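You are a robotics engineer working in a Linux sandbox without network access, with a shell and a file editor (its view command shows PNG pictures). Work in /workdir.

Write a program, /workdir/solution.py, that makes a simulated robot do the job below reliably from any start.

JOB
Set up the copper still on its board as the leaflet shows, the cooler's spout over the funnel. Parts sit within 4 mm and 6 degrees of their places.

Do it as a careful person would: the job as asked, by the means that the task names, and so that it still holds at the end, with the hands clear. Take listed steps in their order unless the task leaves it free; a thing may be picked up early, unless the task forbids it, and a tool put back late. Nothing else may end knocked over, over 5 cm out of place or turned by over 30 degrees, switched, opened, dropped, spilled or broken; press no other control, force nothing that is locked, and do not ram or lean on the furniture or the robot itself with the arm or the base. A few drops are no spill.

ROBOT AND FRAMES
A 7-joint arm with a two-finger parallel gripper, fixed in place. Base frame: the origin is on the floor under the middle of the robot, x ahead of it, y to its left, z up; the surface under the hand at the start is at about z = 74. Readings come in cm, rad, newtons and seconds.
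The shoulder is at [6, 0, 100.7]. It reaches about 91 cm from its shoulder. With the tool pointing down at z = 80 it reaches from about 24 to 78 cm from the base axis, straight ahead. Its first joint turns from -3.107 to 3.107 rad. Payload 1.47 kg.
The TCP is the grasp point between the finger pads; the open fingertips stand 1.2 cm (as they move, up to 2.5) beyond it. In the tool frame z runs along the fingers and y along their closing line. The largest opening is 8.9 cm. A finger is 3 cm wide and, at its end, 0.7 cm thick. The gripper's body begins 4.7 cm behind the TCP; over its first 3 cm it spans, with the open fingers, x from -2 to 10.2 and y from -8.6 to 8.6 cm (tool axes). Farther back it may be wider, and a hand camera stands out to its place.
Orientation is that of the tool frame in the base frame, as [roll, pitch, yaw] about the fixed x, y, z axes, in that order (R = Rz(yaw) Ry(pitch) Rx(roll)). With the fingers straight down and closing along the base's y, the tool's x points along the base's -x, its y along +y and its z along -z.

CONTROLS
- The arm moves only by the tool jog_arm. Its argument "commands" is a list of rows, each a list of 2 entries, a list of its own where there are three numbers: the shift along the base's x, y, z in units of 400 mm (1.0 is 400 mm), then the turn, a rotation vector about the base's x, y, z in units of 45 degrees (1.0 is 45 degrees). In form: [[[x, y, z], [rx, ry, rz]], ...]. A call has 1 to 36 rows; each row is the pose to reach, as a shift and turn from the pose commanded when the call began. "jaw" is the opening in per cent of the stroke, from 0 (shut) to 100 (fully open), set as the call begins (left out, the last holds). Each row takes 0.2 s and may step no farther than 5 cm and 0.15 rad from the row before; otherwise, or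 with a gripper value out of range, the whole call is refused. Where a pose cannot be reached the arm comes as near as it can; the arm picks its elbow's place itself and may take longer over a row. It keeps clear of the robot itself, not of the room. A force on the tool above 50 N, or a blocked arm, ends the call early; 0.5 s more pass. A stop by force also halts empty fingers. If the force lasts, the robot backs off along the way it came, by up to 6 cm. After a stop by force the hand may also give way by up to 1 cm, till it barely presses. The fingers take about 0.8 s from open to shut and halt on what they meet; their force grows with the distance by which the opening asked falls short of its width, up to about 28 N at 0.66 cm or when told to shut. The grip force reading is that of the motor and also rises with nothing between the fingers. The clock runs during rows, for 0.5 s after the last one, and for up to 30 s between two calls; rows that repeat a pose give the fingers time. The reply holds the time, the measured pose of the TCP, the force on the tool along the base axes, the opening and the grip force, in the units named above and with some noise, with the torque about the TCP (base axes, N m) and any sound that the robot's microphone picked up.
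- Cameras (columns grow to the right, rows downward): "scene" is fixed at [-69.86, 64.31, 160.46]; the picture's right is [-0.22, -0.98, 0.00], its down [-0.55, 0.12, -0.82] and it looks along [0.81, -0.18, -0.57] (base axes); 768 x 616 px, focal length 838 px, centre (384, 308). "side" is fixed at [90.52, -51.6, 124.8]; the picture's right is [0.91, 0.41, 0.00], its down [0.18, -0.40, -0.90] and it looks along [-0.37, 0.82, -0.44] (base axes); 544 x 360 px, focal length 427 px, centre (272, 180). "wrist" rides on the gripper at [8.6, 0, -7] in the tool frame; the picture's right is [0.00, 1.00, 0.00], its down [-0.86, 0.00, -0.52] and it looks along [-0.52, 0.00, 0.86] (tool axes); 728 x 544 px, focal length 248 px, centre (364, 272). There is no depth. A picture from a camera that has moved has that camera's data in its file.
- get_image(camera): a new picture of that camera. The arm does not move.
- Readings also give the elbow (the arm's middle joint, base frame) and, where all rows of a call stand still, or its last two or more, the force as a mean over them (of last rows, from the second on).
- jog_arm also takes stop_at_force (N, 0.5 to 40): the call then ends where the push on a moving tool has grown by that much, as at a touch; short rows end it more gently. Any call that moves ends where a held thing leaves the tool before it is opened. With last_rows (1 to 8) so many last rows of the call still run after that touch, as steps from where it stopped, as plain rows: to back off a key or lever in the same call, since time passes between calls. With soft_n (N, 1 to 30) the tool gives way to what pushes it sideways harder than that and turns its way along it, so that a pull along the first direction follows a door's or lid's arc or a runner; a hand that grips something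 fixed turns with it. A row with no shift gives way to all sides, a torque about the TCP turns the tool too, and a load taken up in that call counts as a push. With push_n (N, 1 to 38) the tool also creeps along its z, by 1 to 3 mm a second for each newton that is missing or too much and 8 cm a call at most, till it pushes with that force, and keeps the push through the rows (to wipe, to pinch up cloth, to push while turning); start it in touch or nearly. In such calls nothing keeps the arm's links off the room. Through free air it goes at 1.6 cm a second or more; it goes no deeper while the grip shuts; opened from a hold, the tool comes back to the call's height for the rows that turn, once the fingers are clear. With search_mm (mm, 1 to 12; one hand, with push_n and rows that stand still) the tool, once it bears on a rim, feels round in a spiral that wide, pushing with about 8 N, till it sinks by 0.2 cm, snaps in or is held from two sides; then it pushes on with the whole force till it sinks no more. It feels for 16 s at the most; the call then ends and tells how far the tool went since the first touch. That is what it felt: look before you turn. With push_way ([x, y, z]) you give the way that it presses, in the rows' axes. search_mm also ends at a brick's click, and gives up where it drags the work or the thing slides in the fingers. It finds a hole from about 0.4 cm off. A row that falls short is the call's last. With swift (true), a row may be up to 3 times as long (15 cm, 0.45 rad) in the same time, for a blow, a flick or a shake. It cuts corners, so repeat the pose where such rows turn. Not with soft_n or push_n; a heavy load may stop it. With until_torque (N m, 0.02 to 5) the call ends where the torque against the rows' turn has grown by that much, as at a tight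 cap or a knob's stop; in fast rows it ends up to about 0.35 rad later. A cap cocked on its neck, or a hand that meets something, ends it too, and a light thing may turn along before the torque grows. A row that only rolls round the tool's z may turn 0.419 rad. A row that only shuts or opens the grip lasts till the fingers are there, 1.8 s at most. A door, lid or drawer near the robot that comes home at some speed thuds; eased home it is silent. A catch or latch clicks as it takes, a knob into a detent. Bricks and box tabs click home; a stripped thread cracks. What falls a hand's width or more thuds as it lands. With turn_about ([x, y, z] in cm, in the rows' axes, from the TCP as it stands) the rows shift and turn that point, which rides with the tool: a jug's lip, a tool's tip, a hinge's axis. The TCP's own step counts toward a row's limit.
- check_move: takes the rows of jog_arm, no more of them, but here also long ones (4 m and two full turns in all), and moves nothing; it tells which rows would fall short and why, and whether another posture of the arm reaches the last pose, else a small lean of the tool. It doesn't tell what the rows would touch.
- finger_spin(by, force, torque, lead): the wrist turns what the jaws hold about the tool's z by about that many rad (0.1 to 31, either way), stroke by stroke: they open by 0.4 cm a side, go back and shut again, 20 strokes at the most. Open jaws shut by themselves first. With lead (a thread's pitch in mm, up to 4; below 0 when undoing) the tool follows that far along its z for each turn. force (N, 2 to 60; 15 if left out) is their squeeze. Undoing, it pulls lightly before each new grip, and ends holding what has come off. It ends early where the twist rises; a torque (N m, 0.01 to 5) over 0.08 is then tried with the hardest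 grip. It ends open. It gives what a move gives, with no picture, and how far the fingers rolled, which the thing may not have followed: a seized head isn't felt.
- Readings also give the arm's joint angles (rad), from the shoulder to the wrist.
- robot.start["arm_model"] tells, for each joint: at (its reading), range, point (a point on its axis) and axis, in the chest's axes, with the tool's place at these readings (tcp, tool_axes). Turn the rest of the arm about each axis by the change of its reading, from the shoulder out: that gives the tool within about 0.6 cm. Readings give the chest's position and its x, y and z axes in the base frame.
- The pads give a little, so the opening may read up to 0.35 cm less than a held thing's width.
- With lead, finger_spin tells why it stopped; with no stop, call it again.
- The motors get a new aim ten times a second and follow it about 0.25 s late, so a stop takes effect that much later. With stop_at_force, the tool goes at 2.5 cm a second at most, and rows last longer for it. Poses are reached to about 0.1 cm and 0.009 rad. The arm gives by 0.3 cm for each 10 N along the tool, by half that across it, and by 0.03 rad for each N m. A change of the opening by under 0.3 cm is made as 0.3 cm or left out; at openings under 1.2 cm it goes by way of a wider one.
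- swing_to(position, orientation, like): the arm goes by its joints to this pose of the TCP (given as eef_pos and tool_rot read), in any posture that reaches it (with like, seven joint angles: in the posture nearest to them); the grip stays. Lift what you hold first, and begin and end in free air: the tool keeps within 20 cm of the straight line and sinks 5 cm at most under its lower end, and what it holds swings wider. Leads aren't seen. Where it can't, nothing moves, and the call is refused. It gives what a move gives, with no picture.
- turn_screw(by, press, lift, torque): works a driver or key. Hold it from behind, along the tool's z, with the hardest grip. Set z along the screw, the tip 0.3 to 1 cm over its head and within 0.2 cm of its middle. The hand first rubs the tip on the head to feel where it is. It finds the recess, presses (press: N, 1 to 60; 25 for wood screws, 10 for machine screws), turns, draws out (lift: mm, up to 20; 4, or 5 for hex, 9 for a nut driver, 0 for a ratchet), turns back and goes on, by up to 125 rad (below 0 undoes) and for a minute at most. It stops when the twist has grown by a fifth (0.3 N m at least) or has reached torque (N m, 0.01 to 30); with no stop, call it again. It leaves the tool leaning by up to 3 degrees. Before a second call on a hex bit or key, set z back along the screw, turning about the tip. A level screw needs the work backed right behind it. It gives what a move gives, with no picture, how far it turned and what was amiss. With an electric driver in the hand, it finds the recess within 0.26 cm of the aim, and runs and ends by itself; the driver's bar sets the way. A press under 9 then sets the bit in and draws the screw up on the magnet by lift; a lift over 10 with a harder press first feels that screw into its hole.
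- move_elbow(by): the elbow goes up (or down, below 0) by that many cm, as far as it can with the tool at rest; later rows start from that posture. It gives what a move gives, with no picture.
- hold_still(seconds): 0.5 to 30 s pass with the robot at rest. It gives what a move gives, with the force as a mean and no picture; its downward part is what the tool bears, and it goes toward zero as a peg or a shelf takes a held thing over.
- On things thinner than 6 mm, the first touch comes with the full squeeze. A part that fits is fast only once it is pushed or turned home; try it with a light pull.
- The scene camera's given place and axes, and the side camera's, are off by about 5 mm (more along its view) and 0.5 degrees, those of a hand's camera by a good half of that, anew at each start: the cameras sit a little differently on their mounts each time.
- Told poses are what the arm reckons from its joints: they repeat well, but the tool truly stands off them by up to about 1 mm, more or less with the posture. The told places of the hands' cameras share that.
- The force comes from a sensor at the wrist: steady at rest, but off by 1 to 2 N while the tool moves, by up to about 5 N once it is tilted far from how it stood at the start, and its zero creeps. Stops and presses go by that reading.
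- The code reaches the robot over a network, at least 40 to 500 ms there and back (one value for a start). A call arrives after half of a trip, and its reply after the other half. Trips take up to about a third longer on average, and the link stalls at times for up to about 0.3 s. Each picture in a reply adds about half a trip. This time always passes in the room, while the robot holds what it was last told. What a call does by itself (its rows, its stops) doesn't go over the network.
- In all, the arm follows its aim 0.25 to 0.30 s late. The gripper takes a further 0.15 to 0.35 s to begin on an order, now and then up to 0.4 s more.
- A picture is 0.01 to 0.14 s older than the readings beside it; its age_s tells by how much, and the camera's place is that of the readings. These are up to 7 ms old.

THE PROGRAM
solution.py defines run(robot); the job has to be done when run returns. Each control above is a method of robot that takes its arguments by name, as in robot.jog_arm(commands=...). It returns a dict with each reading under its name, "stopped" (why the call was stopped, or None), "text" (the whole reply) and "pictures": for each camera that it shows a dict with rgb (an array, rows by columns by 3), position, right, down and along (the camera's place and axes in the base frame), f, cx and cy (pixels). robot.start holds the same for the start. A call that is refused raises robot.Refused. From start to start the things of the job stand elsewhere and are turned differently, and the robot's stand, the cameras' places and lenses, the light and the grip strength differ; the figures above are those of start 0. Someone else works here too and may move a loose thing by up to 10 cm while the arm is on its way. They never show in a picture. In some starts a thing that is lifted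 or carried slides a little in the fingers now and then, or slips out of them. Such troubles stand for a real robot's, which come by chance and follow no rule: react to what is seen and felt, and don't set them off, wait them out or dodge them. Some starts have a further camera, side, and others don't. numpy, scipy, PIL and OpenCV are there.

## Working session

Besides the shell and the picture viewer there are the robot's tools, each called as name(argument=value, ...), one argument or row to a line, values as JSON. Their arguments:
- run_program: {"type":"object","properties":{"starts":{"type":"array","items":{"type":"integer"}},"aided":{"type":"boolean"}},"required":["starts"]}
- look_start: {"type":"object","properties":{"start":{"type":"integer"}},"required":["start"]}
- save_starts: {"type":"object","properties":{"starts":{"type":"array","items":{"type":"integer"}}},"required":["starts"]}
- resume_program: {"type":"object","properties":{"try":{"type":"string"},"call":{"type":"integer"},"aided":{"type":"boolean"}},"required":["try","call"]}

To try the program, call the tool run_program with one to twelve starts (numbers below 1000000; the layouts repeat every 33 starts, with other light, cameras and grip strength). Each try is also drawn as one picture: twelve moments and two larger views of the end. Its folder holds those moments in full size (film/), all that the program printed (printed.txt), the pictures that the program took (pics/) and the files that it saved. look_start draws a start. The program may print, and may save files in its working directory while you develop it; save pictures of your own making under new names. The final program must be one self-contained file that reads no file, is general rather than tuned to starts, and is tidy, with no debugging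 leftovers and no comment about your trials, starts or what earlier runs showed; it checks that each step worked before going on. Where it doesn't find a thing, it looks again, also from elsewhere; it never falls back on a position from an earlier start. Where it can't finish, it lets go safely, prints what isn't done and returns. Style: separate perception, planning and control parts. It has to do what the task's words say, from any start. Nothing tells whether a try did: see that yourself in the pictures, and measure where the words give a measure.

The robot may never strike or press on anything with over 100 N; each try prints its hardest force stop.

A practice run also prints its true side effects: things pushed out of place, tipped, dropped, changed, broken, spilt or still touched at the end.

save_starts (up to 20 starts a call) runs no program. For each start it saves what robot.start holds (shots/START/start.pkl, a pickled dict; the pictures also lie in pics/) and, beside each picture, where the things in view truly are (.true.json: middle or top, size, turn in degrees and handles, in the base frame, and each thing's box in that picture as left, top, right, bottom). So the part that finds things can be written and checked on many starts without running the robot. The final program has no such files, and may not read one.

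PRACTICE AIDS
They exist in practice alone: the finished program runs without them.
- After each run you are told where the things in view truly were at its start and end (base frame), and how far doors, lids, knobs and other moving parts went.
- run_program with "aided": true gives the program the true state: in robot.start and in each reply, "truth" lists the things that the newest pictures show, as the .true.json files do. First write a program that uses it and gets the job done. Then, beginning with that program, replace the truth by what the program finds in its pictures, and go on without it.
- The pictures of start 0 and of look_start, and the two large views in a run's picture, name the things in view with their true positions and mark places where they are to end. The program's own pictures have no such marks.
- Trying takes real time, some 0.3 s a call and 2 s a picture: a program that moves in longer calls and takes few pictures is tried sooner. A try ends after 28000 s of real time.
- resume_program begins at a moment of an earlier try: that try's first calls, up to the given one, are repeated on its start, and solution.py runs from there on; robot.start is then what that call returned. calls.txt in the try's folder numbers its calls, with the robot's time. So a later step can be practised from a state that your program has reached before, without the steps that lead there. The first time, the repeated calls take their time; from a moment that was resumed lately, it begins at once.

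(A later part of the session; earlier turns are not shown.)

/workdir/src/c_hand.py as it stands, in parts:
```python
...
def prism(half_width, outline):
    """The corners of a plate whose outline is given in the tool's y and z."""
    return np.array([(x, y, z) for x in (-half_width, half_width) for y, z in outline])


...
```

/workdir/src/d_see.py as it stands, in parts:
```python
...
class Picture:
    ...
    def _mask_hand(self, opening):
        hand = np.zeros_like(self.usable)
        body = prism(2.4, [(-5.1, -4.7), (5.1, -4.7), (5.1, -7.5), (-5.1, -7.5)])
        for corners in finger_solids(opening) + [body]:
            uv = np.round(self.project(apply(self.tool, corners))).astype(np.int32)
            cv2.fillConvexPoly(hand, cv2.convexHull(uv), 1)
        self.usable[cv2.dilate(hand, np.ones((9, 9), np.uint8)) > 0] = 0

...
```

```bash
cd /workdir; cat src/e_find.py
```

```text
SURE = 0.68
LIKELY = 0.47
SWIVELS = {'stand': np.pi / 4, 'bucket': np.pi}
SEARCH_ORDER = (('board', 'leaflet', 'pedestal', 'dish'), ('pot', 'bucket', 'stand', 'cradle', 'pipe'),
                ('helmet', 'coil', 'column', 'burner', 'basket', 'flask', 'rack', 'funnel', 'thermometer', 'wick'))


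class Overview:
    """The colours in several pictures, laid over a square of the bench, in which things are sought."""

    def __init__(self, pictures, middle, reach, cell=0.5):
        self.pictures, self.cell = pictures, cell
        side = steps(reach, cell)
        self.form = (len(side), len(side))
        self.places = grid(side + middle[0], side + middle[1], [BENCH])
        self.open = [picture.usable.copy() for picture in pictures]
        self._pixels, self._layers = {}, {}

    def explain(self, shape, frame):
        """Leaves out the pixels that show a thing that is known."""
        points = apply(frame, shape.skin(0.6)[0])
        for picture, mask in zip(self.pictures, self.open):
            shown = points[picture.shows(points)]
            radii = 0.5 * picture.focal / apply(inverse(picture.frame), shown)[:, 2]
            for (u, v), radius in zip(picture.project(shown), radii):
                cv2.circle(mask, (round(u), round(v)), round(float(np.clip(radius, 1, 30))), 0, -1)
        self._layers = {}

    def _samples(self, colour, height):
        """For each picture and each cell at this height: the likeness to the colour, and whether it is shown."""
        if height not in self._pixels:
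            self._pixels[height] = [picture.pixels(picture.project(self.places + height * UP)) for picture in self.pictures]
        pixels = self._pixels[height]
        return (np.float32([picture.likeness(colour)[at] for picture, at in zip(self.pictures, pixels)]) / 127,
                np.float32([mask.ravel()[at] for mask, at in zip(self.open, pixels)]))

    def layer(self, colour, height):
        """How much each cell at this height has the colour, over all the pictures that show it."""
        if (colour, height) not in self._layers:
            likeness, shown = self._samples(colour, height)
            self._layers[colour, height] = ((likeness * shown).sum(0) / (shown.sum(0) + 1.0)).reshape(self.form)
        return self._layers[colour, height]

    def floor_layer(self, floor):
        """How much each cell looks like bare bench or board, in the picture that shows it barest."""
        if floor not in self._layers:
            likeness, shown = self._samples('wood' if floor > 1 else 'bench', floor)
            self._layers[floor] = (np.where(shown, likeness, -1).max(0) * shown.any(0)).reshape(self.form)
        return self._layers[floor]

    def _mean_over(self, layers, offsets):
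        """For each cell, the mean of the layers at these offsets from it."""
        total = np.zeros(self.form, np.float32)
        rows, cols = self.form
        for layer, (i, j) in zip(layers, np.round(offsets[:, :2] / self.cell).astype(int)):
            if abs(i) < rows and abs(j) < cols:
                total[max(-i, 0):rows - max(i, 0), max(-j, 0):cols - max(j, 0)] += \
                    layer[max(i, 0):rows + min(i, 0), max(j, 0):cols + min(j, 0)]
        return total.ravel() / len(offsets)

    def scores(self, shape, rest, floor):
        """How well the colours fit a thing that rests like this, with its middle over each cell and bare floor round it."""
        points, normals, colours = shape.skin(shape.grain)
        outer = (normals @ rest[2, :3] > -0.3) & (points @ rest[2, :3] < 12)
        outer[outer] = ~shape.hides((points + 0.1 * normals)[outer], apply(inverse(rest), 200 * UP), 0.3)
        points = apply(rest, points) - apply(rest, shape.middle) * [1, 1, 0]
        heights = np.round((points[outer, 2] + floor) / 0.7) * 0.7
        inside = self._mean_over([self.layer(*key) for key in zip(colours[outer], heights)], points[outer])
        foot = outline_of((points[points[:, 2] < 8, None] + circle(1.0, 0, 8)).reshape(-1, 3))
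        halo = along_outline(foot, shape.grain)
        return inside + 0.5 * self._mean_over([self.floor_layer(floor)] * len(halo), halo)

    def bench_outline(self):
        """The outline of all that looks like bare bench."""
        grey = np.uint8(self.layer('bench', 0) > 0.25)
        grey = cv2.morphologyEx(grey, cv2.MORPH_OPEN, np.ones((round(3 / self.cell),) * 2, np.uint8))
        labels = cv2.connectedComponents(cv2.dilate(grey, np.ones((round(12 / self.cell),) * 2, np.uint8)))[1].ravel()
        largest = 1 + np.argmax(np.bincount(labels, minlength=2)[1:])
        return outline_of(self.places[(labels == largest) & (grey.ravel() > 0)])

    def spots(self, shape, rests, floors, count):
        """The likeliest spots, each with its score and with the poses there, the likeliest first.

        `floors` is the height of what a thing would rest on in each cell, or NaN.
        """
        scores = np.full((len(rests), len(floors)), -np.inf, np.float32)
        for floor in np.unique(floors[np.isfinite(floors)]):
            for row, rest in zip(scores, rests):
                row[floors == floor] = self.scores(shape, rest, floor)[floors == floor]
        for index in best_apart(self.places, scores.max(0), count, 1.5 + 0.5 * shape.size):
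            near = np.flatnonzero(np.linalg.norm(self.places - self.places[index], axis=1) < 1.6)
            cells, best = near[scores[:, near].argmax(1)], scores[:, near].max(1)
            yield best.max(), [shifted(rests[k], self.places[cells[k]] + floors[cells[k]] * UP - apply(rests[k], shape.middle) * [1, 1, 0])
                               for k in np.argsort(-best) if best[k] > best.max() - 0.45 / np.sqrt(shape.size)]


def all_yaws(name, rests):
    """The rests at as many turns about the vertical as it takes to tell them apart."""
    turned_rests = []
    for rest in rests:
        on_end = abs(rest[2, 2]) > 0.99
        count = 1 if on_end and (name in SWIVELS or not has_yaw(name)) else max(5 * SHAPES[name].size, 16)
        turned_rests += [pose(rotation=rot_z(a)) @ rest for a in 2 * np.pi * spread(count)]
    return turned_rests


def depth_in(outline, places):
    """For each place, how far it lies inside a convex outline."""
    sides = unit(np.roll(outline, -1, 0) - outline)
    offsets = places[:, None, :2] - outline
    return (sides[:, 0] * offsets[..., 1] - sides[:, 1] * offsets[..., 0]).min(1)


def outline_of(places):
    return cv2.convexHull(np.float32(places[:, :2]))[:, 0]


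def over(name, things, places):
    """For each place, whether it lies over the board or the rack."""
    if name not in things:
        return np.zeros(len(places), bool)
    return SHAPES[name].distance(apply(inverse(things[name]), places) * [1, 1, 0] + 0.5 * UP) < 0


def in_range(places, beyond):
    distance = np.linalg.norm(places[:, :2] - SHOULDER[:2], axis=1)
    return (distance > 14) & (distance < 91 + beyond)


class Watch:
    """Keeps track of where the things are."""

    def __init__(self, tool, raw):
        self.mount = Mount(inverse(tool) @ camera_pose(raw))
        self.things = {}
        self.bench = None;self.last=[]

    def board_bearing(self, scene):
        """Roughly where the board lies, as seen from the shoulder."""
        overview = Overview([Picture(scene, Mount())], SHOULDER, 95, 1.0)
        floors = np.where(in_range(overview.places, 0), 0, np.nan)
        _, frames = next(overview.spots(SHAPES['board'], all_yaws('board', [np.eye(4)])[::2], floors, 1))
        return heading(frames[0][:3, 3] - SHOULDER)

    def fit(self, name, frame, pictures, reach=1.2):
        """Fits a thing near this pose, resting as the pose has it."""
        shape, blockers = SHAPES[name], blockers_of(self.things, name, frame)
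        pictures = best_views(pictures, shape, frame)
        tipped = 0.08 * (0.05 < lean_of(frame) < 3.1)
        freedom = [0.3, 0.3, 0.02 + tipped, tipped, tipped, 0.1 * (has_yaw(name) or tipped > 0)]
        sighting = track(shape, frame, pictures, shifted(frame, grid(*[steps(reach, reach / 7)] * 2, [0])), freedom, blockers)
        if name in SWIVELS:
            sighting = refine(shape, swivel(shape, sighting.frame, pictures, SWIVELS[name], blockers), pictures, freedom, blockers, reaches=(2, 1.5))
        sighting.colour = colour_match(shape, sighting.frame, pictures, blockers)
        return sighting

    def follow(self, name, pictures, reach=1.2):
        return self.fit(name, self.things[name], pictures, reach)

    def is_free(self, name, frame):
        """Whether no other thing takes up the room of this one."""
        points = apply(frame, SHAPES[name].skin(1.0)[0])
        return all(SHAPES[other].distance(apply(inverse(place), points)).min() > -0.6
                   for other, place in self.things.items() if other not in (name, 'board', 'rack', 'cradle', 'leaflet'))

    def _fits_at(self, name, frames, pictures):
        """Fits the few poses at one spot whose outlines the pictures show best."""
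        shape = SHAPES[name]
        reach = max(1.2, 0.13 * shape.size)
        if len(frames) > 3:
            pictures, shifts = best_views(pictures, shape, frames[0]), grid(*[steps(reach, reach / 4)] * 2, [0])
            frames = sorted(frames[:60], key=lambda frame: -edge_scores(shape, frame, pictures, shifted(frame, shifts), slack=1).max())
        return [self.fit(name, frame, pictures, reach) for frame in frames[:3]]

    def seek(self, name, overview, rests, on_board):
        """The best sighting of a thing anywhere in the overview, in any of these rests."""
        shape, places = SHAPES[name], overview.places
        floors = np.where(over('board', self.things, places), 1.55 if on_board else np.nan, 0.4 * over('rack', self.things, places))
        floors[~in_range(places, 0.6 * shape.size) | (depth_in(self.bench, places) < -3)] = np.nan
        best, top = Sighting(), -1
        for score, frames in overview.spots(shape, all_yaws(name, rests), floors, 5):
            top = max(top, score)
            if score < top - (0.05 if best.score > SURE else 0.3):
                break
            for sighting in self._fits_at(name, frames, overview.pictures):
                sighting.coarse = score;self.last.append(sighting)
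                if sighting.score > best.score and self.is_free(name, sighting.frame):
                    best = sighting
        return best

    def _sight(self, name, overview, any_way, on_board):
        """The best sighting of a thing: as it usually stands, or else, with `any_way`, tipped over."""
        if name != 'pipe':
            best = self.seek(name, overview, [pose(0.4 * UP * (name == 'cradle'))], on_board)
        else:
            best = self.fit(name, self.things['cradle'], overview.pictures) if 'cradle' in self.things else Sighting()
        if any_way and name in STEP_OF and best.score < SURE:
            tipped = self.seek(name, overview, rests_of(name), on_board)
            best = tipped if tipped.score > best.score + 0.04 else best
        return best

    def find(self, names, pictures, middle, reach, any_way=True, on_board=False):
        """Seeks these things round a place, and notes those that it finds."""
        overview = Overview(pictures, middle, reach, 0.5 if min(SHAPES[name].size for name in names) < 5 else 1.0)
        self.things = without(self.things, *names)
        for name, frame in without(self.things, 'board', 'rack').items():
            overview.explain(SHAPES[name], frame)
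        for name in names:
            best = self._sight(name, overview, any_way, on_board)
            self.log(name, best)
            if best.score > LIKELY - 0.12 * (not any_way):
                self.things[name] = best.frame
                if name not in ('board', 'rack', 'cradle'):
                    overview.explain(SHAPES[name], best.frame)

    @property
    def missing(self):
        return [name for group in SEARCH_ORDER for name in group if name not in self.things]

    def find_all(self, pictures, middle):
        """Finds the things, the plainest first, and with them how the camera sits."""
        self.bench = Overview(pictures, middle, 75, 1.0).bench_outline()
        for group in SEARCH_ORDER:
            self.find(group, pictures, middle, 66, any_way=group is SEARCH_ORDER[-1])
            if self.things:
                self.things = calibrate(self.things, pictures, self.mount)
        scores = {name: self.follow(name, pictures, 0.3).score for name in self.things}
        self.things = {name: frame for name, frame in self.things.items() if scores[name] > LIKELY}
        self.scores = scores
        if self.missing:
            self.find(self.missing, pictures, middle, 66)

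    def in_hand(self, step, picture, grasp):
        """Fits the held part, which the pads hold to their plane."""
        self.things[step.part] = frame = picture.tool @ inverse(grasp)
        axes, loose = picture.tool[:3, :3], step.grip.pinch or step.grip.spins == 1
        shifts = shifted(frame, grid(steps(0.6, 0.2), [0], np.arange(-0.4, 1.7, 0.2)) @ axes.T)
        freedom = [0.3, 0.08 if step.grip.pinch else 0.03, 0.3, 0.08 if loose else 0.008, 0.06, 0.05 if loose else 0.008]
        return track(SHAPES[step.part], frame, [picture], shifts, freedom, axes=axes, pivot=np.mean(step.grip.band, axis=0))

    def settle(self, name, picture):
        """Corrects a thing's place by a little, if the picture shows enough of it."""
        freedom = [0.04, 0.04, 0.01, 0, 0, 0.003 * has_yaw(name)]
        fit = refine(SHAPES[name], self.things[name], [picture], freedom, blockers_of(self.things, name))
        if fit.count > 25 and fit.support > 0.45:
            self.things[name] = fit.frame
        return fit
```

```bash
cd /workdir; cat src/f_plan.py src/g_control.py
```

```text
# ======================================================================================
# Planning
# ======================================================================================

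TILTS = np.radians([0, 10, -10, 20, -20, 30, -30, 38, 45, -45, 52, 60, -60, 68])
STAND_OFF = 7.0
LIFT = 3.0
HOVER = 2.0
ROUTE_MARGIN = 2.5
LEAST_GAP = 0.28


def gaps(things, points, horizon=3.0):
    """For each point, the distance to the bench or the nearest thing, up to `horizon`."""
    flat = points.reshape(-1, 3)
    nearest = np.minimum(flat[:, 2] - BENCH, horizon)
    low, high = flat.min(0) - horizon, flat.max(0) + horizon
    for name, frame in things.items():
        shape = SHAPES[name]
        middle = apply(frame, shape.middle)
        if np.linalg.norm(middle - np.clip(middle, low, high)) < shape.size:
            near = np.flatnonzero(((flat - middle) ** 2).sum(1) < (shape.size + horizon) ** 2)
            nearest[near] = np.minimum(nearest[near], shape.distance(apply(inverse(frame), flat[near])))
    return nearest.reshape(points.shape[:-1])


def finger_gap(things, tools, opening):
    return gaps(things, apply_each(tools, finger_points(opening, links=False)), 1.2).min(-1)


def robot_gap(things, tools, joints, opening, load=None):
    """For each pose, how far the hand, the arm and the load (points in the tool frame) are from everything."""
    points = finger_points(opening) if load is None else np.vstack([finger_points(opening), load])
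    spheres, radii = arm_spheres(joints)
    return np.min([gaps(things, apply_each(tools, points)).min(1),
                   gaps(things, apply_each(tools, BODY_POINTS), 3.4).min(1) - 0.3,
                   (gaps(things, spheres, 11.0) - radii).min(1)], axis=0)


def backed_off(tools, by):
    return shifted(tools, -by * tools[..., :3, 2])


def separation(a, b):
    """The distance and the angle between two poses."""
    return np.linalg.norm(a[:3, 3] - b[:3, 3]), np.linalg.norm(vector_of(b[:3, :3] @ a[:3, :3].T))


class Line:
    """A straight move of the tool."""

    def __init__(self, start, end):
        self.start, self.end = start, end

    def at(self, share):
        turn = vector_of(self.end[:3, :3] @ self.start[:3, :3].T)
        return pose(self.start[:3, 3] * (1 - share) + self.end[:3, 3] * share, rot_of(turn * share) @ self.start[:3, :3])

    def count(self, step, turn):
        """How many steps of at most this length and this turn the move takes."""
        marks = [self.at(share) for share in np.linspace(0, 1, 7)]
        parts = np.array([separation(a, b) for a, b in zip(marks, marks[1:])])
        return max(1, int(np.ceil(6 * (parts / [step, turn]).max())))

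    def sampled(self, step=2.0, turn=0.12):
        return np.array([self.at(share) for share in np.linspace(0, 1, self.count(step, turn) + 1)])


class Sweep(Line):
    """A move that goes round the shoulder and keeps an upright load upright."""

    def __init__(self, start, end):
        super().__init__(start, end)
        self.first, self.last = to_polar(start), to_polar(end)

    def at(self, share):
        return from_polar(self.first * (1 - share) + self.last * share)


def plan_line(things, start, end, joints, opening, least=LEAST_GAP / 2):
    """The joint angles at the end of a straight move, or None if the move is not free."""
    tools = Line(start, end).sampled(1.2)
    track = joints_along(tools, joints)
    if track is None or robot_gap(things, tools, track, opening).min() < least:
        return None
    return track[-1]


def route_options(start, end, lowest):
    """Ways from one pose to another, the shortest first: up, across and down."""
    first, last = to_polar(start), to_polar(end)
    options = []
    for height in np.arange(max(min(first[2], last[2]), lowest), 126, 3.0):
        for reach in (95, 76, 66, 56, 46):
            if reach < 95 and reach > max(first[1], last[1]):
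                continue
            vias = [np.r_[p[0], np.clip(p[1], 30 if reach < 95 else 0, reach), max(p[2], height), p[3:]] for p in (first, last)]
            marks = [start, from_polar(vias[0]), from_polar(vias[1]), end]
            length = sum(separation(a, b)[0] for a, b in zip(marks, marks[1:]))
            options.append((length + 0.2 * height, marks))
    for _, marks in sorted(options, key=lambda option: option[0]):
        yield [Sweep(a, b) for a, b in zip(marks, marks[1:]) if max(separation(a, b)) > 0.01]


def plan_route(things, start, end, joints, opening, load=None, lowest=0.0):
    """Free sweeps between two poses and the joint angles after them, or None."""
    ends = np.array([start, end])
    hand = np.vstack([finger_points(opening), BODY_POINTS] + ([] if load is None else [load]))
    end_gaps = robot_gap(things, ends, np.array([joints, usual_joints(ends[1:])[0][0]]), opening, load)
    if max(separation(start, end)) <= 0.01:
        return [], joints
    for legs in route_options(start, end, lowest):
        tools = np.vstack([leg.sampled() for leg in legs])
        away = np.linalg.norm(tools[:, None, :2, 3] - ends[:, :2, 3], axis=2)
        needed = np.minimum((end_gaps - 0.4 * np.abs(end_gaps) + 0.25 * away).min(1), ROUTE_MARGIN)
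        if (gaps(things, apply_each(tools, hand)).min(1) < needed).any():
            continue
        track = joints_along(tools, joints)
        if track is not None and (robot_gap(things, tools, track, opening, load) >= needed).all():
            return legs, track[-1]
    return None


def open_width(grip, spare):
    return min(grip.width + 2 * spare, FULL_OPENING)


def attitudes(grip):
    """The tool's possible orientations on a part, each with a cost, the best first."""
    found = []
    for tilt in TILTS:
        for roll in grip.rolls:
            for flip in (0, np.pi) if grip.fold < SPINS or grip.pinch else (0,):
                rotation = rot_of(np.multiply(grip.roll_axis, roll)) @ rot_y(-tilt) @ DOWN @ rot_z(flip)
                camera_low = max(0.0, -rotation[2, 0])
                found.append((abs(tilt) * (2.2 if grip.pinch else 1.2) + camera_low + 1.5 * abs(roll - grip.rolls[0]), rotation))
    return sorted(found, key=lambda attitude: attitude[0])


def grasps_at(step, rotation):
    """The tool poses on a part that have this orientation, with a cost for a poor hold, the best first."""
    grip, tip = step.grip, fingertip(step.grip.width)
    band = np.linspace(*grip.band, 16)
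    spots = grid([0] if grip.pinch or grip.spins == 1 else steps(1.0, 0.5), np.arange(0.1, 2.3, 0.15))
    grasps = poses(band.mean(0) - np.c_[spots[:, 0], 0 * spots[:, 0], tip - spots[:, 1]] @ rotation.T, rotation)
    sinks = np.arange(0, 2.01, 0.1)
    local = ((band - sinks[:, None, None] * UP)[None] - grasps[:, None, None, :3, 3]) @ rotation
    borne = (np.abs(local[..., 0]) < PAD_HALF_WIDTH - 0.1) & (local[..., 2] < tip - 0.1) & (local[..., 2] > tip - 3.0)
    length = borne[:, 0].mean(1) * np.linalg.norm(band[-1] - band[0])
    depth = borne.any(2).mean(1)
    cost = 1.5 * np.maximum(0, 1 - length / 1.2) + 1.5 * (1 - depth) + 0.15 * np.abs(spots[:, 0]) + 0.02 * spots[:, 1]
    free = length > 0.3
    fingers = finger_points(grip.width)
    hand = np.vstack([fingers + np.sign(fingers) * [0, 0.6 if grip.pinch else 0.2, 0],
                      finger_points(open_width(grip, 0.9)), BODY_POINTS])
    free &= SHAPES[step.part].distance(apply_each(grasps, hand)).min(1) > 0.13
    order = [index for index in np.argsort(cost) if free[index]]
    return grasps[order], cost[order]


def posture_costs(things, tools, rise, opening):
    """For each tool pose: how awkward it is to get there, to rise and to back off; infinite where it cannot."""
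    marks = np.vstack([tools, backed_off(tools, STAND_OFF), shifted(tools, rise * UP)])
    joints, reached = usual_joints(marks)
    cost = (0.12 * np.abs(joints[:, 6]) + 0.25 * np.abs(joints[:, 4]) + 0.6 * np.maximum(0, np.abs(joints[:, 6]) - 2.0)
            + 2.0 * np.maximum(0, 0.85 - joints[:, 3]) + 2.0 * np.maximum(0, joints[:, 3] - 2.9))
    reached &= np.abs([to_polar(tool)[3] for tool in marks]) < 2.9
    spheres, radii = arm_spheres(joints)
    gap = np.minimum(gaps(things, apply_each(marks, BODY_POINTS)).min(1) - 0.3, (gaps(things, spheres, 10.0) - radii).min(1))
    gap = np.minimum(gap, gaps(things, apply_each(marks, finger_points(opening)[-60:])).min(1) + 1.0)
    cost += 0.5 * np.maximum(0, 2.0 - gap)
    return np.where(reached & (gap > 0.3), cost, np.inf).reshape(3, -1).max(0)


def crowding_costs(things, tools, grip):
    """A cost for fingers that come close to other things; infinite where they would touch."""
    gap = np.minimum(finger_gap(things, tools, grip.width), finger_gap(things, tools, open_width(grip, 0.5)))
    room = finger_gap(things, tools, open_width(grip, 0.9))
    return np.where(gap > LEAST_GAP, 0.25 * (2.4 - gap - room) + 2.0 * np.maximum(0, 0.45 - gap), np.inf)


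@dataclass
class Transfer:
    """How a part is moved: the tool's poses where it is taken and where it is let go."""
    pick: np.ndarray
    place: np.ndarray
    grasp: np.ndarray
    opening: float = 0.0
    route: list = None

    @property
    def goal(self):
        return self.place @ inverse(self.grasp)

    def regrasp(self, grasp):
        self.place, self.grasp = self.goal @ grasp, grasp


def transfer_options(step, things, seat, rise):
    """Pairs of a way to take the part and a way to set it down at `seat`, the best first."""
    grip, others = step.grip, without(things, step.part)
    turns = poses(np.zeros((grip.spins, 3)), [rot_z(a) for a in 2 * np.pi * np.arange(grip.spins) / grip.spins])
    index = np.arange(grip.spins)
    matching = np.where((index[:, None] - index) * grip.fold % SPINS == 0, 0, np.inf)
    options = []
    for base_cost, rotation in attitudes(grip):
        while options and options[0][0] < base_cost + 1.0:
            yield options.pop(0)[1]
        grasps, hold_costs = grasps_at(step, rotation)
        if not len(grasps):
            continue
        sides = []
        for frame, height in ((things[step.part], LIFT), (seat, rise)):
            tools = frame @ turns @ grasps[:, None]
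            costs = np.tile(posture_costs(others, tools[0], height, grip.width), (len(grasps), 1))
            usable = np.isfinite(costs[0])
            if not usable.any():
                break
            costs[:, usable] += crowding_costs(others, tools[:, usable], grip)
            sides.append((tools, costs))
        else:
            (picks, pick_costs), (places, place_costs) = sides
            total = base_cost + hold_costs[:, None, None] + pick_costs[:, :, None] + place_costs[:, None] + matching
            for _ in range(6):
                g, i, j = np.unravel_index(np.argmin(total), total.shape)
                if np.isfinite(total[g, i, j]):
                    options.append((total[g, i, j], Transfer(picks[g, i], places[g, j], turns[i] @ grasps[g])))
                    total[:, i] += 0.3
                    total[:, :, j] += 0.3
                    total[:, i, j] = np.inf
            options.sort(key=lambda option: option[0])
    yield from (option[1] for option in options)


def load_points(part, grasp):
    return apply(inverse(grasp), SHAPES[part].skin(1.3)[0])


def widest_opening(things, tool, grip):
    """As wide an opening as the things around the fingers leave room for."""
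    tools = np.array([backed_off(tool, by) for by in (0, 1.5, 3)])
    widths = [open_width(grip, spare) for spare in ((0.45,) if grip.deeper else (1.2, 0.9, 0.7, 0.5))]
    room = [min(finger_gap(things, tools, width).min(), 0.6) for width in widths]
    return next(width for width, gap in zip(widths, room) if gap >= max(room) - 0.1)


def plan_transfer(step, things, seat, rise, tool, joints, tries=40):
    """The best transfer of which every move is free, or None."""
    others = without(things, step.part)
    for transfer, _ in zip(transfer_options(step, things, seat, rise), range(tries)):
        transfer.opening = widest_opening(others, transfer.pick, step.grip)
        ready, lifted = backed_off(transfer.pick, STAND_OFF), shifted(transfer.pick, LIFT * UP)
        hover, width = shifted(transfer.place, rise * UP), step.grip.width
        way = plan_route(things, tool, ready, joints, transfer.opening, lowest=BENCH + 17)
        if way is None:
            continue
        transfer.route, at = way
        at = plan_line(others, ready, transfer.pick, at, transfer.opening)
        at = at if at is None else plan_line(others, transfer.pick, lifted, at, width)
        way = at if at is None else plan_route(others, lifted, hover, at, width, load_points(step.part, transfer.grasp))
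        at = way if way is None else plan_line(others, hover, transfer.place, way[1], width)
        at = at if at is None else plan_line(others, transfer.place, backed_off(transfer.place, STAND_OFF), at, open_width(step.grip, 0.5))
        if at is not None:
            return transfer
    return None


def seat_of(step, things):
    """Where a part has to go, given where the things under it truly are."""
    board = things['board']
    seat = board @ pose(step.place)
    if step.part == 'pipe':
        head, foot = apply(things['helmet'], [0, 0, 7.4]), apply(things['coil'], [0, 0, 11.6])
        return pose(np.r_[(head + foot)[:2] / 2, seat[2, 3]], rot_z(heading(foot - head)))
    if step.base != 'board':
        socket = apply(things[step.base], np.subtract(step.place, STEP_OF[step.base].place))
        off = (socket - seat[:3, 3])[:2]
        seat[:2, 3] += unit(off) * max(0.0, np.linalg.norm(off) - step.play)
    return seat


# ======================================================================================
# Control
# ======================================================================================

TOUCH = 4.0
ROWS_PER_CALL = 36


class Setback(Exception):
    """A move did not do what it was meant to do."""


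class Arm:
    """The robot's controls, in poses and cm."""

    def __init__(self, robot):
        self.robot, self.reading = robot, robot.start

    @property
    def tool(self):
        return pose(self.reading['eef_pos'], Rotation.from_euler('xyz', self.reading['tool_rot']).as_matrix())

    @property
    def joints(self):
        return np.array(self.reading['joint angles'])

    @property
    def opening(self):
        return self.reading['opening']

    def jog(self, tools, opening=None, **options):
        """Passes through the poses, one to a row; returns why it stopped early, if it did."""
        if opening is not None:
            options['jaw'] = float(np.clip(100 * opening / FULL_OPENING, 0, 100))
        for first in range(0, len(tools), ROWS_PER_CALL):
            now = self.tool
            rows = [[((tool[:3, 3] - now[:3, 3]) / 40).tolist(), (vector_of(tool[:3, :3] @ now[:3, :3].T) / (np.pi / 4)).tolist()]
                    for tool in tools[first:first + ROWS_PER_CALL]]
            self.reading = self.robot.jog_arm(commands=rows, **options)
            if self.reading['stopped']:
                return self.reading['stopped']
        return None

    def glide(self, legs, step=4.4, turn=0.13, opening=None):
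        """Runs along the legs, slowing down at the ends of each."""
        calls = [[]]
        for leg in legs:
            count = leg.count(step, turn) + 2
            speeds = np.minimum(1, 0.35 * np.minimum(np.arange(count) + 1, count - np.arange(count)))
            if calls[-1] and len(calls[-1]) + count > ROWS_PER_CALL:
                calls.append([])
            calls[-1] += [leg.at(share) for share in np.cumsum(speeds) / speeds.sum()]
        for tools in calls:
            stopped = self.jog(tools or [self.tool], opening)
            if stopped or (tools and separation(self.tool, tools[-1])[0] > 1.0):
                raise Setback(f'the arm did not get through ({stopped})')

    def move_to(self, tool, step=2.0):
        self.glide([Line(self.tool, tool)], step, 0.08)

    def feel_along(self, marks, force=TOUCH):
        """Goes through (pose, step) marks until it touches something; tells why it stopped on the way."""
        starts = [self.tool] + [tool for tool, _ in marks]
        tools = [row for start, (end, step) in zip(starts, marks) for row in Line(start, end).sampled(step, 0.03)[1:]]
        return self.jog(tools, stop_at_force=force)

    def swing_to(self, tool):
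        """Goes to a pose in free air with the elbow up and the wrist untwisted."""
        angles = Rotation.from_matrix(tool[:3, :3]).as_euler('xyz')
        self.reading = self.robot.swing_to(position=tool[:3, 3].tolist(), orientation=angles.tolist(),
                                           like=usual_joints(tool[None])[0][0].tolist())

    def set_opening(self, opening):
        self.jog([self.tool], opening)

    def photo(self, mount):
        return Picture(self.robot.get_image(camera='wrist')['pictures']['wrist'], mount, self.tool, self.opening)


class Job:
    """Builds the still, step by step."""

    def __init__(self, robot):
        self.arm = Arm(robot)
        self.watch = Watch(self.arm.tool, robot.start['pictures']['wrist'])

    @property
    def things(self):
        return self.watch.things

    def photo(self):
        return self.arm.photo(self.watch.mount)

    def travel(self, goal, things, load=None, lowest=0.0):
        way = plan_route(things, self.arm.tool, goal, self.arm.joints, self.arm.opening, load, lowest)
        if way is None:
            raise Setback('there is no free way')
        self.arm.glide(way[0], *(() if load is None else (3.2, 0.11)))

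    def survey(self):
        arm = self.arm
        arm.move_to(shifted(arm.tool, UP * max(0, 107 - arm.tool[2, 3])), 4.0)
        bearing = to_polar(arm.tool)[0]
        arm.swing_to(from_polar([bearing, 48, 107, 0, 0, -0.5]))
        middle = self.watch.board_bearing()
        side = 1 if bearing < middle else -1
        pictures = []
        for offset, distance in ((-0.65, 54), (0, 54), (0.65, 54), (0.5, 36), (-0.5, 36)):
            arm.glide([Sweep(arm.tool, from_polar([middle + side * offset, distance, 104, 0, 0, -0.42]))])
            pictures.append(self.photo())
        self.watch.find_all(pictures)
        for twist in (1.9, -1.9):
            self.travel(from_polar([middle, 48, 95, twist, 0, 0]), self.things)
            pictures.append(self.photo())
        self.watch.things = calibrate(self.things, pictures, self.watch.mount)

    def take(self, step, seat, rise):
        """Takes a part so that it can be set down at `seat`; returns the transfer."""
        arm, part, grip = self.arm, step.part, step.grip
        transfer = plan_transfer(step, self.things, seat, rise, arm.tool, arm.joints)
        if transfer is None:
            raise Setback(f'the {part} cannot be reached')
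        arm.glide(transfer.route, opening=transfer.opening)
        sighting = self.watch.follow(part, [self.photo()])
        if sighting.support < 0.35:
            raise Setback(f'the {part} has moved')
        self.things[part] = sighting.frame
        pick = sighting.frame @ transfer.grasp
        arm.feel_along([(backed_off(pick, 4.5), 0.5), (backed_off(pick, 0.6), 0.5), (backed_off(pick, -grip.deeper), 0.2)])
        if (arm.tool[:3, 3] - pick[:3, 3]) @ pick[:3, 2] < -0.3:
            arm.move_to(backed_off(pick, STAND_OFF))
            raise Setback(f'something is in the way of the {part}')
        if grip.deeper:
            arm.move_to(shifted(arm.tool, 0.08 * UP))
        transfer.regrasp(inverse(sighting.frame) @ arm.tool)
        arm.set_opening(0)
        if abs(arm.opening - grip.width + 0.1) > 0.6:
            arm.set_opening(transfer.opening)
            arm.move_to(backed_off(pick, STAND_OFF))
            raise Setback(f'the fingers missed the {part}')
        arm.move_to(shifted(arm.tool, LIFT * UP), 1.0)
        return transfer

    def line_up(self, step, transfer, rise):
        """Looks at the held part and its seat until it hangs right over it."""
        arm = self.arm
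        for _ in range(3):
            picture = self.photo()
            sighting = self.watch.in_hand(step, picture, transfer.grasp)
            spin = inverse(seat_of(step, self.things))[:3, :3] @ transfer.goal[:3, :3]
            if sighting.support > 0.3:
                self.things[step.part] = sighting.frame
                transfer.grasp = inverse(sighting.frame) @ picture.tool
            for base in ('helmet', 'coil') if step.part == 'pipe' else (step.base,):
                self.watch.settle(base, picture)
            transfer.place = seat_of(step, self.things) @ pose(rotation=spin) @ transfer.grasp
            hover = shifted(transfer.place, rise * UP)
            distance, angle = separation(arm.tool, hover)
            if distance < 0.6 and angle < 0.06:
                break
            arm.move_to(hover)

    def install(self, step):
        arm, part, rise = self.arm, step.part, step.entry + HOVER
        transfer = self.take(step, seat_of(step, self.things), rise)
        others = without(self.things, part)
        self.travel(shifted(transfer.place, rise * UP), others, load_points(part, transfer.grasp))
        self.line_up(step, transfer, rise)
        place = transfer.place
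        arm.feel_along([(shifted(place, (rise - 0.8) * UP), 0.4), (shifted(place, (step.entry + 0.3) * UP), 0.4),
                        (shifted(place, 0.4 * UP), 0.15 + 0.03 * step.entry), (shifted(place, -0.8 * UP), 0.12)], 3.0)
        self.things[part] = arm.tool @ inverse(transfer.grasp)
        self.note('touch', part, arm.tool[:3, 3] - place[:3, 3])
        arm.set_opening(widest_opening(others, arm.tool, step.grip))
        arm.move_to(backed_off(arm.tool, STAND_OFF), 1.6)
        picture = self.photo()
        self.things[part] = pose(self.things[part][:3, 3], transfer.goal[:3, :3])
        self.things[part] = self.watch.follow(part, [picture], 0.4).frame
        self.note('placed', part, apply(inverse(self.things['board']), self.things[part][:3, 3]) - step.place)

    def run(self):
        self.survey()
        for step in STEPS:
            for _ in range(3):
                try:
                    self.install(step)
                    break
                except Setback as setback:
                    print(setback)
                    self.recover(step)


def run(robot):
    Job(robot).run()
```

```bash
cd /workdir; for f in dev/hooks.py dev/truthhooks.py dev/x_survey.py dev/data.py dev/t2.py dev/tplan.py dev/show.py dev/ov.py dev/tr.py; do echo "#### $f"; cat $f; done; ls runs shots | head -100
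```

```text
#### dev/hooks.py


# ---- dev hooks ----
import sys,os,pickle,time
sys.path.insert(0,'/workdir/dev')
import tr as _tr
np.set_printoptions(suppress=True,linewidth=200,precision=2)
class _M: pass
_m=_M();_m.rot_z,_m.rot_y,_m.pose=rot_z,rot_y,pose
D=_M();D.truth={};D.raw={};D.n=0;D.calls=0;D.t0=time.time();D.job=None
def _truth(L):
    if L:
        D.truth.update(_tr.frames(_m,L));D.raw.update({_tr.NAMES.get(t['name'],t['name']):t for t in L})
def _err(name,frame):
    if name not in D.raw: return ''
    t=D.raw[name];c=apply(frame,[2.3*(name=='bucket'),0,t['size'][2]/2])
    return 'err %s lean %.1f/%s'%(c-t['centre'],np.degrees(lean_of(frame)),t['tilt'])+(' dyaw %.1f'%np.degrees(wrap(yaw_of(frame)-np.radians(t['yaw']),np.pi/2 if name=='stand' else 2*np.pi)) if has_yaw(name) else '')
class _Robot:
    def __init__(s,r): s.r=r;s.start=r.start;s.Refused=r.Refused;_truth(r.start.get('truth'));pickle.dump(r.start,open('start.pkl','wb'))
    def __getattr__(s,k):
        f=getattr(s.r,k)
        def g(**kw):
            D.calls+=1
            o=f(**kw);_truth(o.get('truth'))
            if k=='get_image':
                a=D.job.arm;p=dict(o['pictures'][kw['camera']]);p.update(nominal=D.job.watch.mount.nominal,tcp=a.tool[:3,3],R=a.tool[:3,:3],q=a.joints,opening=a.opening,truth=o.get('truth'),things=dict(D.job.things),mount=D.job.watch.mount.error.copy(),call=D.calls)
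                p['rgb']=cv2.imencode('.png',p['rgb'])[1]
                pickle.dump(p,open('p%03d.pkl'%D.n,'wb'));print(' [pic %d call %d %ds]'%(D.n,D.calls,time.time()-D.t0));D.n+=1
            elif o['stopped'] or 'jaw' in kw or 'stop_at_force' in kw or 'heard' in o['text'] or 'sound' in o['text']:
                print('  call',D.calls,k,{a:round(b,1) for a,b in kw.items() if a in('jaw','stop_at_force')},'->',np.array(o['eef_pos']),'F',np.array(o['force']),'open',o['opening'],o['grasp_force'],(o['stopped'] or '')[:60],*[l for l in o['text'].split('\n') if 'sound' in l or 'heard' in l])
            return o
        return g
def _wrapfit(name):
    f=getattr(Watch,name)
    def g(s,what,*a,**k):
        n=getattr(what,'part',what);before=s.things.get(n);r=f(s,what,*a,**k)
        if name=='in_hand': before=s.things[n]
        print('  %s %s sup %.2f n %d moved %s %.1fdeg doubt %s'%(name,n,r.support,r.count,r.frame[:3,3]-before[:3,3],np.degrees(separation(r.frame,before)[1]),r.doubt[:3]),_err(n,r.frame));return r
    setattr(Watch,name,g)
for _n in('follow','in_hand','settle'): _wrapfit(_n)
_pt=plan_transfer
def plan_transfer(step,*a,**k):
    t=time.time();r=_pt(step,*a,**k)
    print('== %s call %d'%(step.part,D.calls),*(() if r is None else('tilt %.0f'%np.degrees(np.arccos(-r.grasp[2,2])),to_polar(r.pick),to_polar(r.place),'low %.2f'%apply(r.grasp,finger_points(step.grip.width))[:,2].min())),'%.1fs'%(time.time()-t));return r
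def run(robot):
    D.job=Job(_Robot(robot));D.job.run()
#### dev/truthhooks.py
Watch.board_bearing=lambda s:heading(D.truth['board'][:3,3]-SHOULDER)
def _fa(s,pictures):
    s.things=dict(D.truth);s.things['cradle']=s.things['pipe'].copy()
Watch.find_all=_fa
def _note(s,what,part,*a):
    x=()
    if what=='placed' and part in D.truth: x=('TRUE',apply(inverse(D.truth['board']),D.truth[part][:3,3]),D.raw[part]['tilt'],D.raw[part]['foot_top_z'])
    print('  NOTE',what,part,*a,*x)
Job.note=_note
def _rec(s,step):
    s.arm.set_opening(max(s.arm.opening,step.grip.width+1));s.arm.move_to(shifted(s.arm.tool,6*UP))
    s.photo();s.things[step.part]=D.truth[step.part].copy()
Job.recover=_rec
_cal=calibrate
def calibrate(t,p,m):
    r=_cal(t,p,m);print('mount',m.error[:3],np.degrees(m.error[3:]))
    for n in r: print('  ',n,_err(n,r[n]))
    return r
#### dev/x_survey.py
def _survey(self):
    arm=self.arm
    arm.move_to(shifted(arm.tool, UP * max(0, 107 - arm.tool[2, 3])), 4.0)
    bearing = to_polar(arm.tool)[0]
    arm.swing_to(from_polar([bearing, 48, 107, 0, 0, -0.5]))
    middle = self.watch.board_bearing()
    side = 1 if bearing < middle else -1
    for offset, distance, height, twist, lean in SURVEY:
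        arm.glide([Sweep(arm.tool, from_polar([middle + side * offset, distance, height, side*twist, 0, lean]))])
        self.photo()
SURVEY=[(-0.6,57,104,0,-0.55),(0,57,104,0,-0.55),(0.6,57,104,0,-0.55),(0.6,38,102,0,-0.45),(0,48,97,1.9,-0.1),(0,48,97,-1.9,-0.1),(-0.6,38,102,0,-0.45)]
Job.run=_survey
#### dev/data.py
import sys;sys.path.insert(0,'/workdir/dev')
from ov import *
import tr
np.set_printoptions(suppress=True,linewidth=200,precision=2)
def survey(m,run,n=8):
    "-> start, mount, pictures, truth frames, raw truth"
    st=pickle.load(open(run+'/start.pkl','rb'))
    tool=m.pose(st['eef_pos'],m.Rotation.from_euler('xyz',st['tool_rot']).as_matrix())
    mt=m.Mount(m.inverse(tool)@m.camera_pose(st['pictures']['wrist']));P=[];T={}
    for t in st.get('truth') or []: T[t['name']]=t
    for f in sorted(glob.glob(run+'/p0*.pkl'))[:n if '007_' in run else 7]:
        p=pickle.load(open(f,'rb'))
        if p['rgb'].ndim<3: p['rgb']=cv2.imdecode(p['rgb'],1)
        P.append(m.Picture(p,mt,m.pose(p['tcp'],p['R']),p['opening']))
        for t in p['truth'] or []: T[t['name']]=t
    return st,mt,P,tr.frames(m,T.values()),{tr.NAMES.get(k,k):v for k,v in T.items()}
RUNS=sorted(glob.glob('/workdir/runs/012_*'))+sorted(glob.glob('/workdir/runs/007_*'))+['/workdir/runs/011_start5']
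#### dev/t2.py
from data import *
import time
m=loadsrc('a_head','b_shapes','c_hand','d_see','e_find')
def derr(n,f,T):
    if n=='cradle': n='pipe'
    if n not in T: return -1
    t=T[n];return round(float(np.linalg.norm(m.apply(f,[2.3*(n=='bucket'),0,t['size'][2]/2])-t['centre'])),1)
V='-v' in sys.argv
def log(w,n,b):
    global t
    L=sorted(getattr(w,'last',[]),key=lambda x:-x.score);w.last=[]
    if b.frame is None: print('  ',n,'none');return
    e=derr(n,b.frame,T);rival=[x for x in L if np.linalg.norm(m.apply(x.frame,m.SHAPES[n].middle)-m.apply(b.frame,m.SHAPES[n].middle))>3][:1]
    if V or b.score<.45 or e>1.2 or m.lean_of(b.frame)>.1 or (rival and rival[0].score>b.score-.2) or time.time()-t>25:
        print('  %-11s %.0fs'%(n,time.time()-t),' | '.join('%.2f s%.2f c%.2f k%.2f e%s l%.0f'%(x.score,x.support,x.colour,getattr(x,'coarse',0),derr(n,x.frame,T),np.degrees(m.lean_of(x.frame))) for x in [b]+[x for x in L if x is not b][:1]+rival))
    t=time.time()
m.Watch.log=log
for r in RUNS:
    if not any(a in r for a in sys.argv[1:]): continue
    st,mt,P,F,T=survey(m,r);t0=t=time.time();print(r[-11:])
    w=m.Watch(np.eye(4),st['pictures']['wrist']);w.mount=mt
    az=m.heading(F['board'][:3,3]-m.SHOULDER);mid=m.SHOULDER+55*np.array([np.cos(az),np.sin(az),0])
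    w.find_all(P,mid)
    print(' ->','%.0fs'%(time.time()-t0),'missing',w.missing,'bad',{n:derr(n,f,T) for n,f in w.things.items() if derr(n,f,T)>.35},mt.error[:3],np.degrees(mt.error[3:]),' '.join('%s%.0f'%(n[:3],100*v) for n,v in w.scores.items()),flush=True)
    ims=[]
    for p in P[:6]:
        im=gamma(p.rgb,.8).copy()
        for n,f in w.things.items():
            for u,v in p.project(m.visible_edges(p,m.SHAPES[n],f)[0]): cv2.circle(im,(int(u),int(v)),int(n=='leaflet')*2,(0,255,0),-1)
        for u,v in p.project(np.c_[m.along_outline(w.bench,1),0*m.along_outline(w.bench,1)[:,0]+74]).clip(-9,999): cv2.circle(im,(int(u),int(v)),1,(255,255,0),-1)
        ims.append(im)
    sheet(ims[:4],2,'/tmp/%s.png'%r.split('/')[-1])
#### dev/tplan.py
import sys,time;sys.path.insert(0,'/workdir/dev')
from ov import *
from tr import frames
np.set_printoptions(suppress=True,linewidth=200,precision=2)
m=loadsrc('a_head','b_shapes','c_hand','d_see','f_plan')
for s in map(int,sys.argv[1:]):
    F=frames(m,truth(s).values());F['cradle']=F['pipe'].copy()
    for n in F:
        if m.lean_of(F[n])>0.1: F[n]=m.pose([*F[n][:2,3],74])
    b=F['board'];az=m.heading(b[:3,3]-m.SHOULDER);tool=m.from_polar([az,48,106,0,0,-.5]);q=m.usual_joints(tool[None])[0][0]
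    out=[];T0=time.time()
    for st in m.STEPS:
        if st.part not in F: out.append(st.part+':absent');continue
        seat=b@m.pose(st.place);t=time.time()
        tr=m.plan_transfer(st,F,seat,st.entry+m.HOVER,tool,q)
        F[st.part]=seat
        if tr is None: out.append(st.part+':FAIL');continue
        tool=m.backed_off(tr.place,7);q=m.usual_joints(tool[None])[0][0]
        th=np.degrees(np.arccos(-tr.grasp[2,2]))*(1 if tr.grasp[2,0]>-1e-6 else -1)
        if len(sys.argv)==2: print(st.part,round(th),m.to_polar(tr.pick),m.to_polar(tr.place),'low',m.apply(tr.grasp,m.finger_points(st.grip.width))[:,2].min().round(2),tr.opening,round(time.time()-t,1))
        if th: out.append('%s:%d'%(st.part[:4],round(th)))
    print(s,round(time.time()-T0),' '.join(out),flush=True)
#### dev/show.py
"usage: show.py RUN pic[:name[:half]] ...  (name -> zoom + overlay of believed pose)"
import sys;sys.path.insert(0,'/workdir/dev')
from ov import *
import tr
m=loadsrc('a_head','b_shapes','c_hand','d_see','e_find')
def load(run,k):
    run=run if '/' in run else glob.glob(f'/workdir/runs/{run}*')[0]
    p=pickle.load(open(f'{run}/p{k:03d}.pkl','rb'));p['rgb']=cv2.imdecode(p['rgb'],1);return p
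def picture(p,err=None):
    mt=m.Mount(p['nominal'] if 'nominal' in p else m.inverse(m.pose(p['tcp'],p['R']))@m.camera_pose(p));mt.error=p['mount'] if err is None else err
    return m.Picture(p,mt,m.pose(p['tcp'],p['R']) if p['rgb'].shape[0]==544 else None,p['opening'])
def zoom(P,name,fr,half=None,N=420,others=()):
    sh=m.SHAPES[name];c=m.apply(fr,sh.middle);uv=P.project(c[None])[0]
    h=(half or sh.size*1.15)*P.focal/((c-P.eye)@P.frame[:3,2]);s=N/2/h
    A=np.array([[s,0,N/2-s*uv[0]],[0,s,N/2-s*uv[1]]])
    im=gamma(cv2.warpAffine(P.rgb,A,(N,N),flags=cv2.INTER_CUBIC),.7).copy()
    pts,nr=m.visible_edges(P,sh,fr,others);off,st=m.match_edges(P,pts,nr,2)
    for (u,v),o,t in zip(P.project(pts)@A[:,:2].T+A[:,2],off,st): cv2.circle(im,(int(u*16),int(v*16)),17,(0,255,0) if t>.3 and abs(o)<1 else (255,0,255),-1,cv2.LINE_AA,4)
    return im
if __name__=='__main__':
    ims=[]
    for a in sys.argv[2:]:
        a=a.split(':');p=load(sys.argv[1],int(a[0]));P=picture(p)
        if len(a)==1: im=np.zeros((420,420,3),np.uint8);im[:314]=gamma(cv2.resize(P.rgb,(420,314),interpolation=cv2.INTER_AREA),.8)
        else:
            n=a[1].rstrip('!')
            if a[1].endswith('!'): fr=m.shifted(tr.frames(m,p['truth'])[n],[0,0,0])
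            else:
                try: fr=load(sys.argv[1],int(a[0])+1)['things'][n]
                except FileNotFoundError: fr=p['things'][n]
            im=zoom(P,n,fr,float(a[2]) if len(a)>2 else None)
        cv2.putText(im,':'.join(a),(4,412),0,.5,(255,255,0));ims.append(im)
    sheet(ims,min(4,len(ims)))
#### dev/ov.py
import sys;sys.path.insert(0,'/workdir/dev')
from g import *
from crops import virt,gamma
import cv2
def loadsrc(*names):
    ns={'__name__':'main'}
    import types
    m=types.ModuleType('main');sys.modules['main']=m
    for n in names: exec(compile(open(f'/workdir/src/{n}.py').read(),n,'exec'),m.__dict__)
    return m
def overlay(m,p,shape,frame,half=None,N=480,c=None):
    c=m.apply(frame,shape.middle) if c is None else c
    q=virt(p,c,half or shape.size*1.05,N);im=gamma(q['rgb'],0.7).copy()
    P,_=shape.outline(m.apply(m.inverse(frame),p['position']),shape.size/22)
    for u,v in proj(q,m.apply(frame,P)): cv2.circle(im,(int(u*16),int(v*16)),14,(0,255,0),-1,cv2.LINE_AA,4)
    return im
def sheet(ims,cols,path='/tmp/a.png'):
    ims=list(ims)
    while len(ims)%cols: ims.append(ims[0]*0)
    Image.fromarray(np.vstack([np.hstack(ims[i:i+cols]) for i in range(0,len(ims),cols)])).save(path)
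#### dev/tr.py
"truth -> frames"
import numpy as np
NAMES={'still board':'board','spirit burner':'burner','wick holder':'wick','iron stand':'stand','clay heat dish':'dish','still pot':'pot','herb column':'column','lavender basket':'basket','onion helmet':'helmet','collecting flask':'flask','enamel funnel':'funnel','cooler pedestal':'pedestal','cooler bucket':'bucket','cooling coil':'coil','swan neck pipe':'pipe','dial thermometer':'thermometer'}
def frames(m,L):
    F={}
    for t in L:
        if t['name'] not in NAMES: continue
        n=NAMES[t['name']];c=np.array(t['centre'],float);R=m.rot_z(np.radians(t['yaw']));h=t['size'][2]/2
        if t['tilt']>20: R=R@m.rot_y(np.radians(t['tilt']))
        F[n]=m.pose(c-R@[2.3*(n=='bucket'),0,h],R)
    return F
runs:
003_start0
004_start0
005_start0
006_start8
007_start34
007_start37
007_start45
007_start50
007_start51
007_start56
007_start57
007_start58
007_start59
007_start60
007_start63
007_start65
008_start5
009_start5
010_start5
011_start5
012_start67
012_start72
012_start78
012_start83
012_start92
012_start98

shots:
0
1
10
11
12
13
14
15
16
17
18
19
2
20
21
22
23
24
25
26
27
28
29
3
30
31
32
4
5
6
7
8
9
```

```bash
cd /workdir; python3 - <<'E'
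import re
s=open('src/d_see.py').read()
s=s.replace("body = prism(2.4, [(-5.1, -4.7), (5.1, -4.7), (5.1, -7.5), (-5.1, -7.5)])","body = prism(2.9, [(-5.3, -4.6), (5.3, -4.6), (5.3, -7.5), (-5.3, -7.5)])")
open('src/d_see.py','w').write(s)
E
cd dev; export OMP_NUM_THREADS=1; (python3 t2.py 012_start67 012_start72 012_start78 > /tmp/o1.txt 2>&1 &) ; python3 t2.py 012_start83 012_start92 012_start98; sleep 15; cat /tmp/o1.txt
```

```text
012_start83
  funnel      3s 0.76 s0.62 c0.44 k0.76 e0.1 l68 | 0.44 s0.35 c0.30 k0.76 e0.4 l67 | 0.26 s0.23 c0.10 k0.58 e23.4 l0
 -> 63s missing [] bad {} [-0.07 -0.18 -0.32] [ 0.09  0.04 -0.16] boa105 lea115 ped106 dis106 pot93 buc105 sta95 cra81 pip78 hel87 coi81 col108 bur93 bas92 fla90 rac113 fun75 the86 wic78
012_start92
  wick        8s 0.41 s0.26 c0.50 k0.54 e54.9 l123 | 0.39 s0.23 c0.51 k0.50 e5.7 l124 | 0.39 s0.23 c0.51 k0.50 e5.7 l124
  wick        24s 0.39 s0.24 c0.50 k0.54 e54.9 l123 | 0.37 s0.22 c0.51 k0.49 e5.7 l124 | 0.37 s0.22 c0.51 k0.49 e5.7 l124
 -> 78s missing ['wick'] bad {} [ 0.11  0.15 -0.99] [-0.27  0.04  0.32] boa91 lea113 ped102 dis88 pot95 buc92 sta86 cra77 pip82 hel85 coi79 col93 bur85 bas83 fla84 rac95 fun95 the61
012_start98
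 -> 47s missing [] bad {} [0.13 0.07 0.09] [-0.04 -0.05 -0.08] boa97 lea112 ped105 dis100 pot84 buc102 sta88 cra84 pip82 hel80 coi75 col104 bur77 bas77 fla79 rac111 fun106 the85 wic82
012_start67
  wick        9s 0.48 s0.31 c0.54 k0.54 e57.4 l123 | 0.46 s0.34 c0.39 k0.51 e57.5 l91 | 0.36 s0.19 c0.57 k0.55 e58.0 l121
 -> 69s missing [] bad {'wick': 57.4} [-0.07  0.11  0.43] [-0.05  0.02 -0.03] boa100 lea103 ped106 dis110 pot98 buc110 sta88 cra86 pip83 hel91 coi87 col103 bur93 bas96 fla89 rac114 fun102 the88 wic50
012_start72
 -> 59s missing [] bad {} [ 0.26 -0.3  -0.15] [0.16 0.36 0.1 ] boa103 lea108 ped111 dis108 pot104 buc115 sta91 cra96 pip84 hel102 coi90 col96 bur91 bas105 fla89 rac103 fun104 the78 wic67
012_start78
  wick        8s 0.66 s0.49 c0.55 k0.69 e0.1 l89 | 0.58 s0.42 c0.53 k0.69 e0.1 l76 | 0.38 s0.23 c0.51 k0.63 e21.3 l180
 -> 55s missing [] bad {} [-0.49  0.07  0.08] [-0.09  0.23  0.22] boa105 lea84 ped107 dis112 pot101 buc112 sta100 cra96 pip88 hel98 coi90 col98 bur78 bas89 fla91 rac120 fun107 the90 wic67
```

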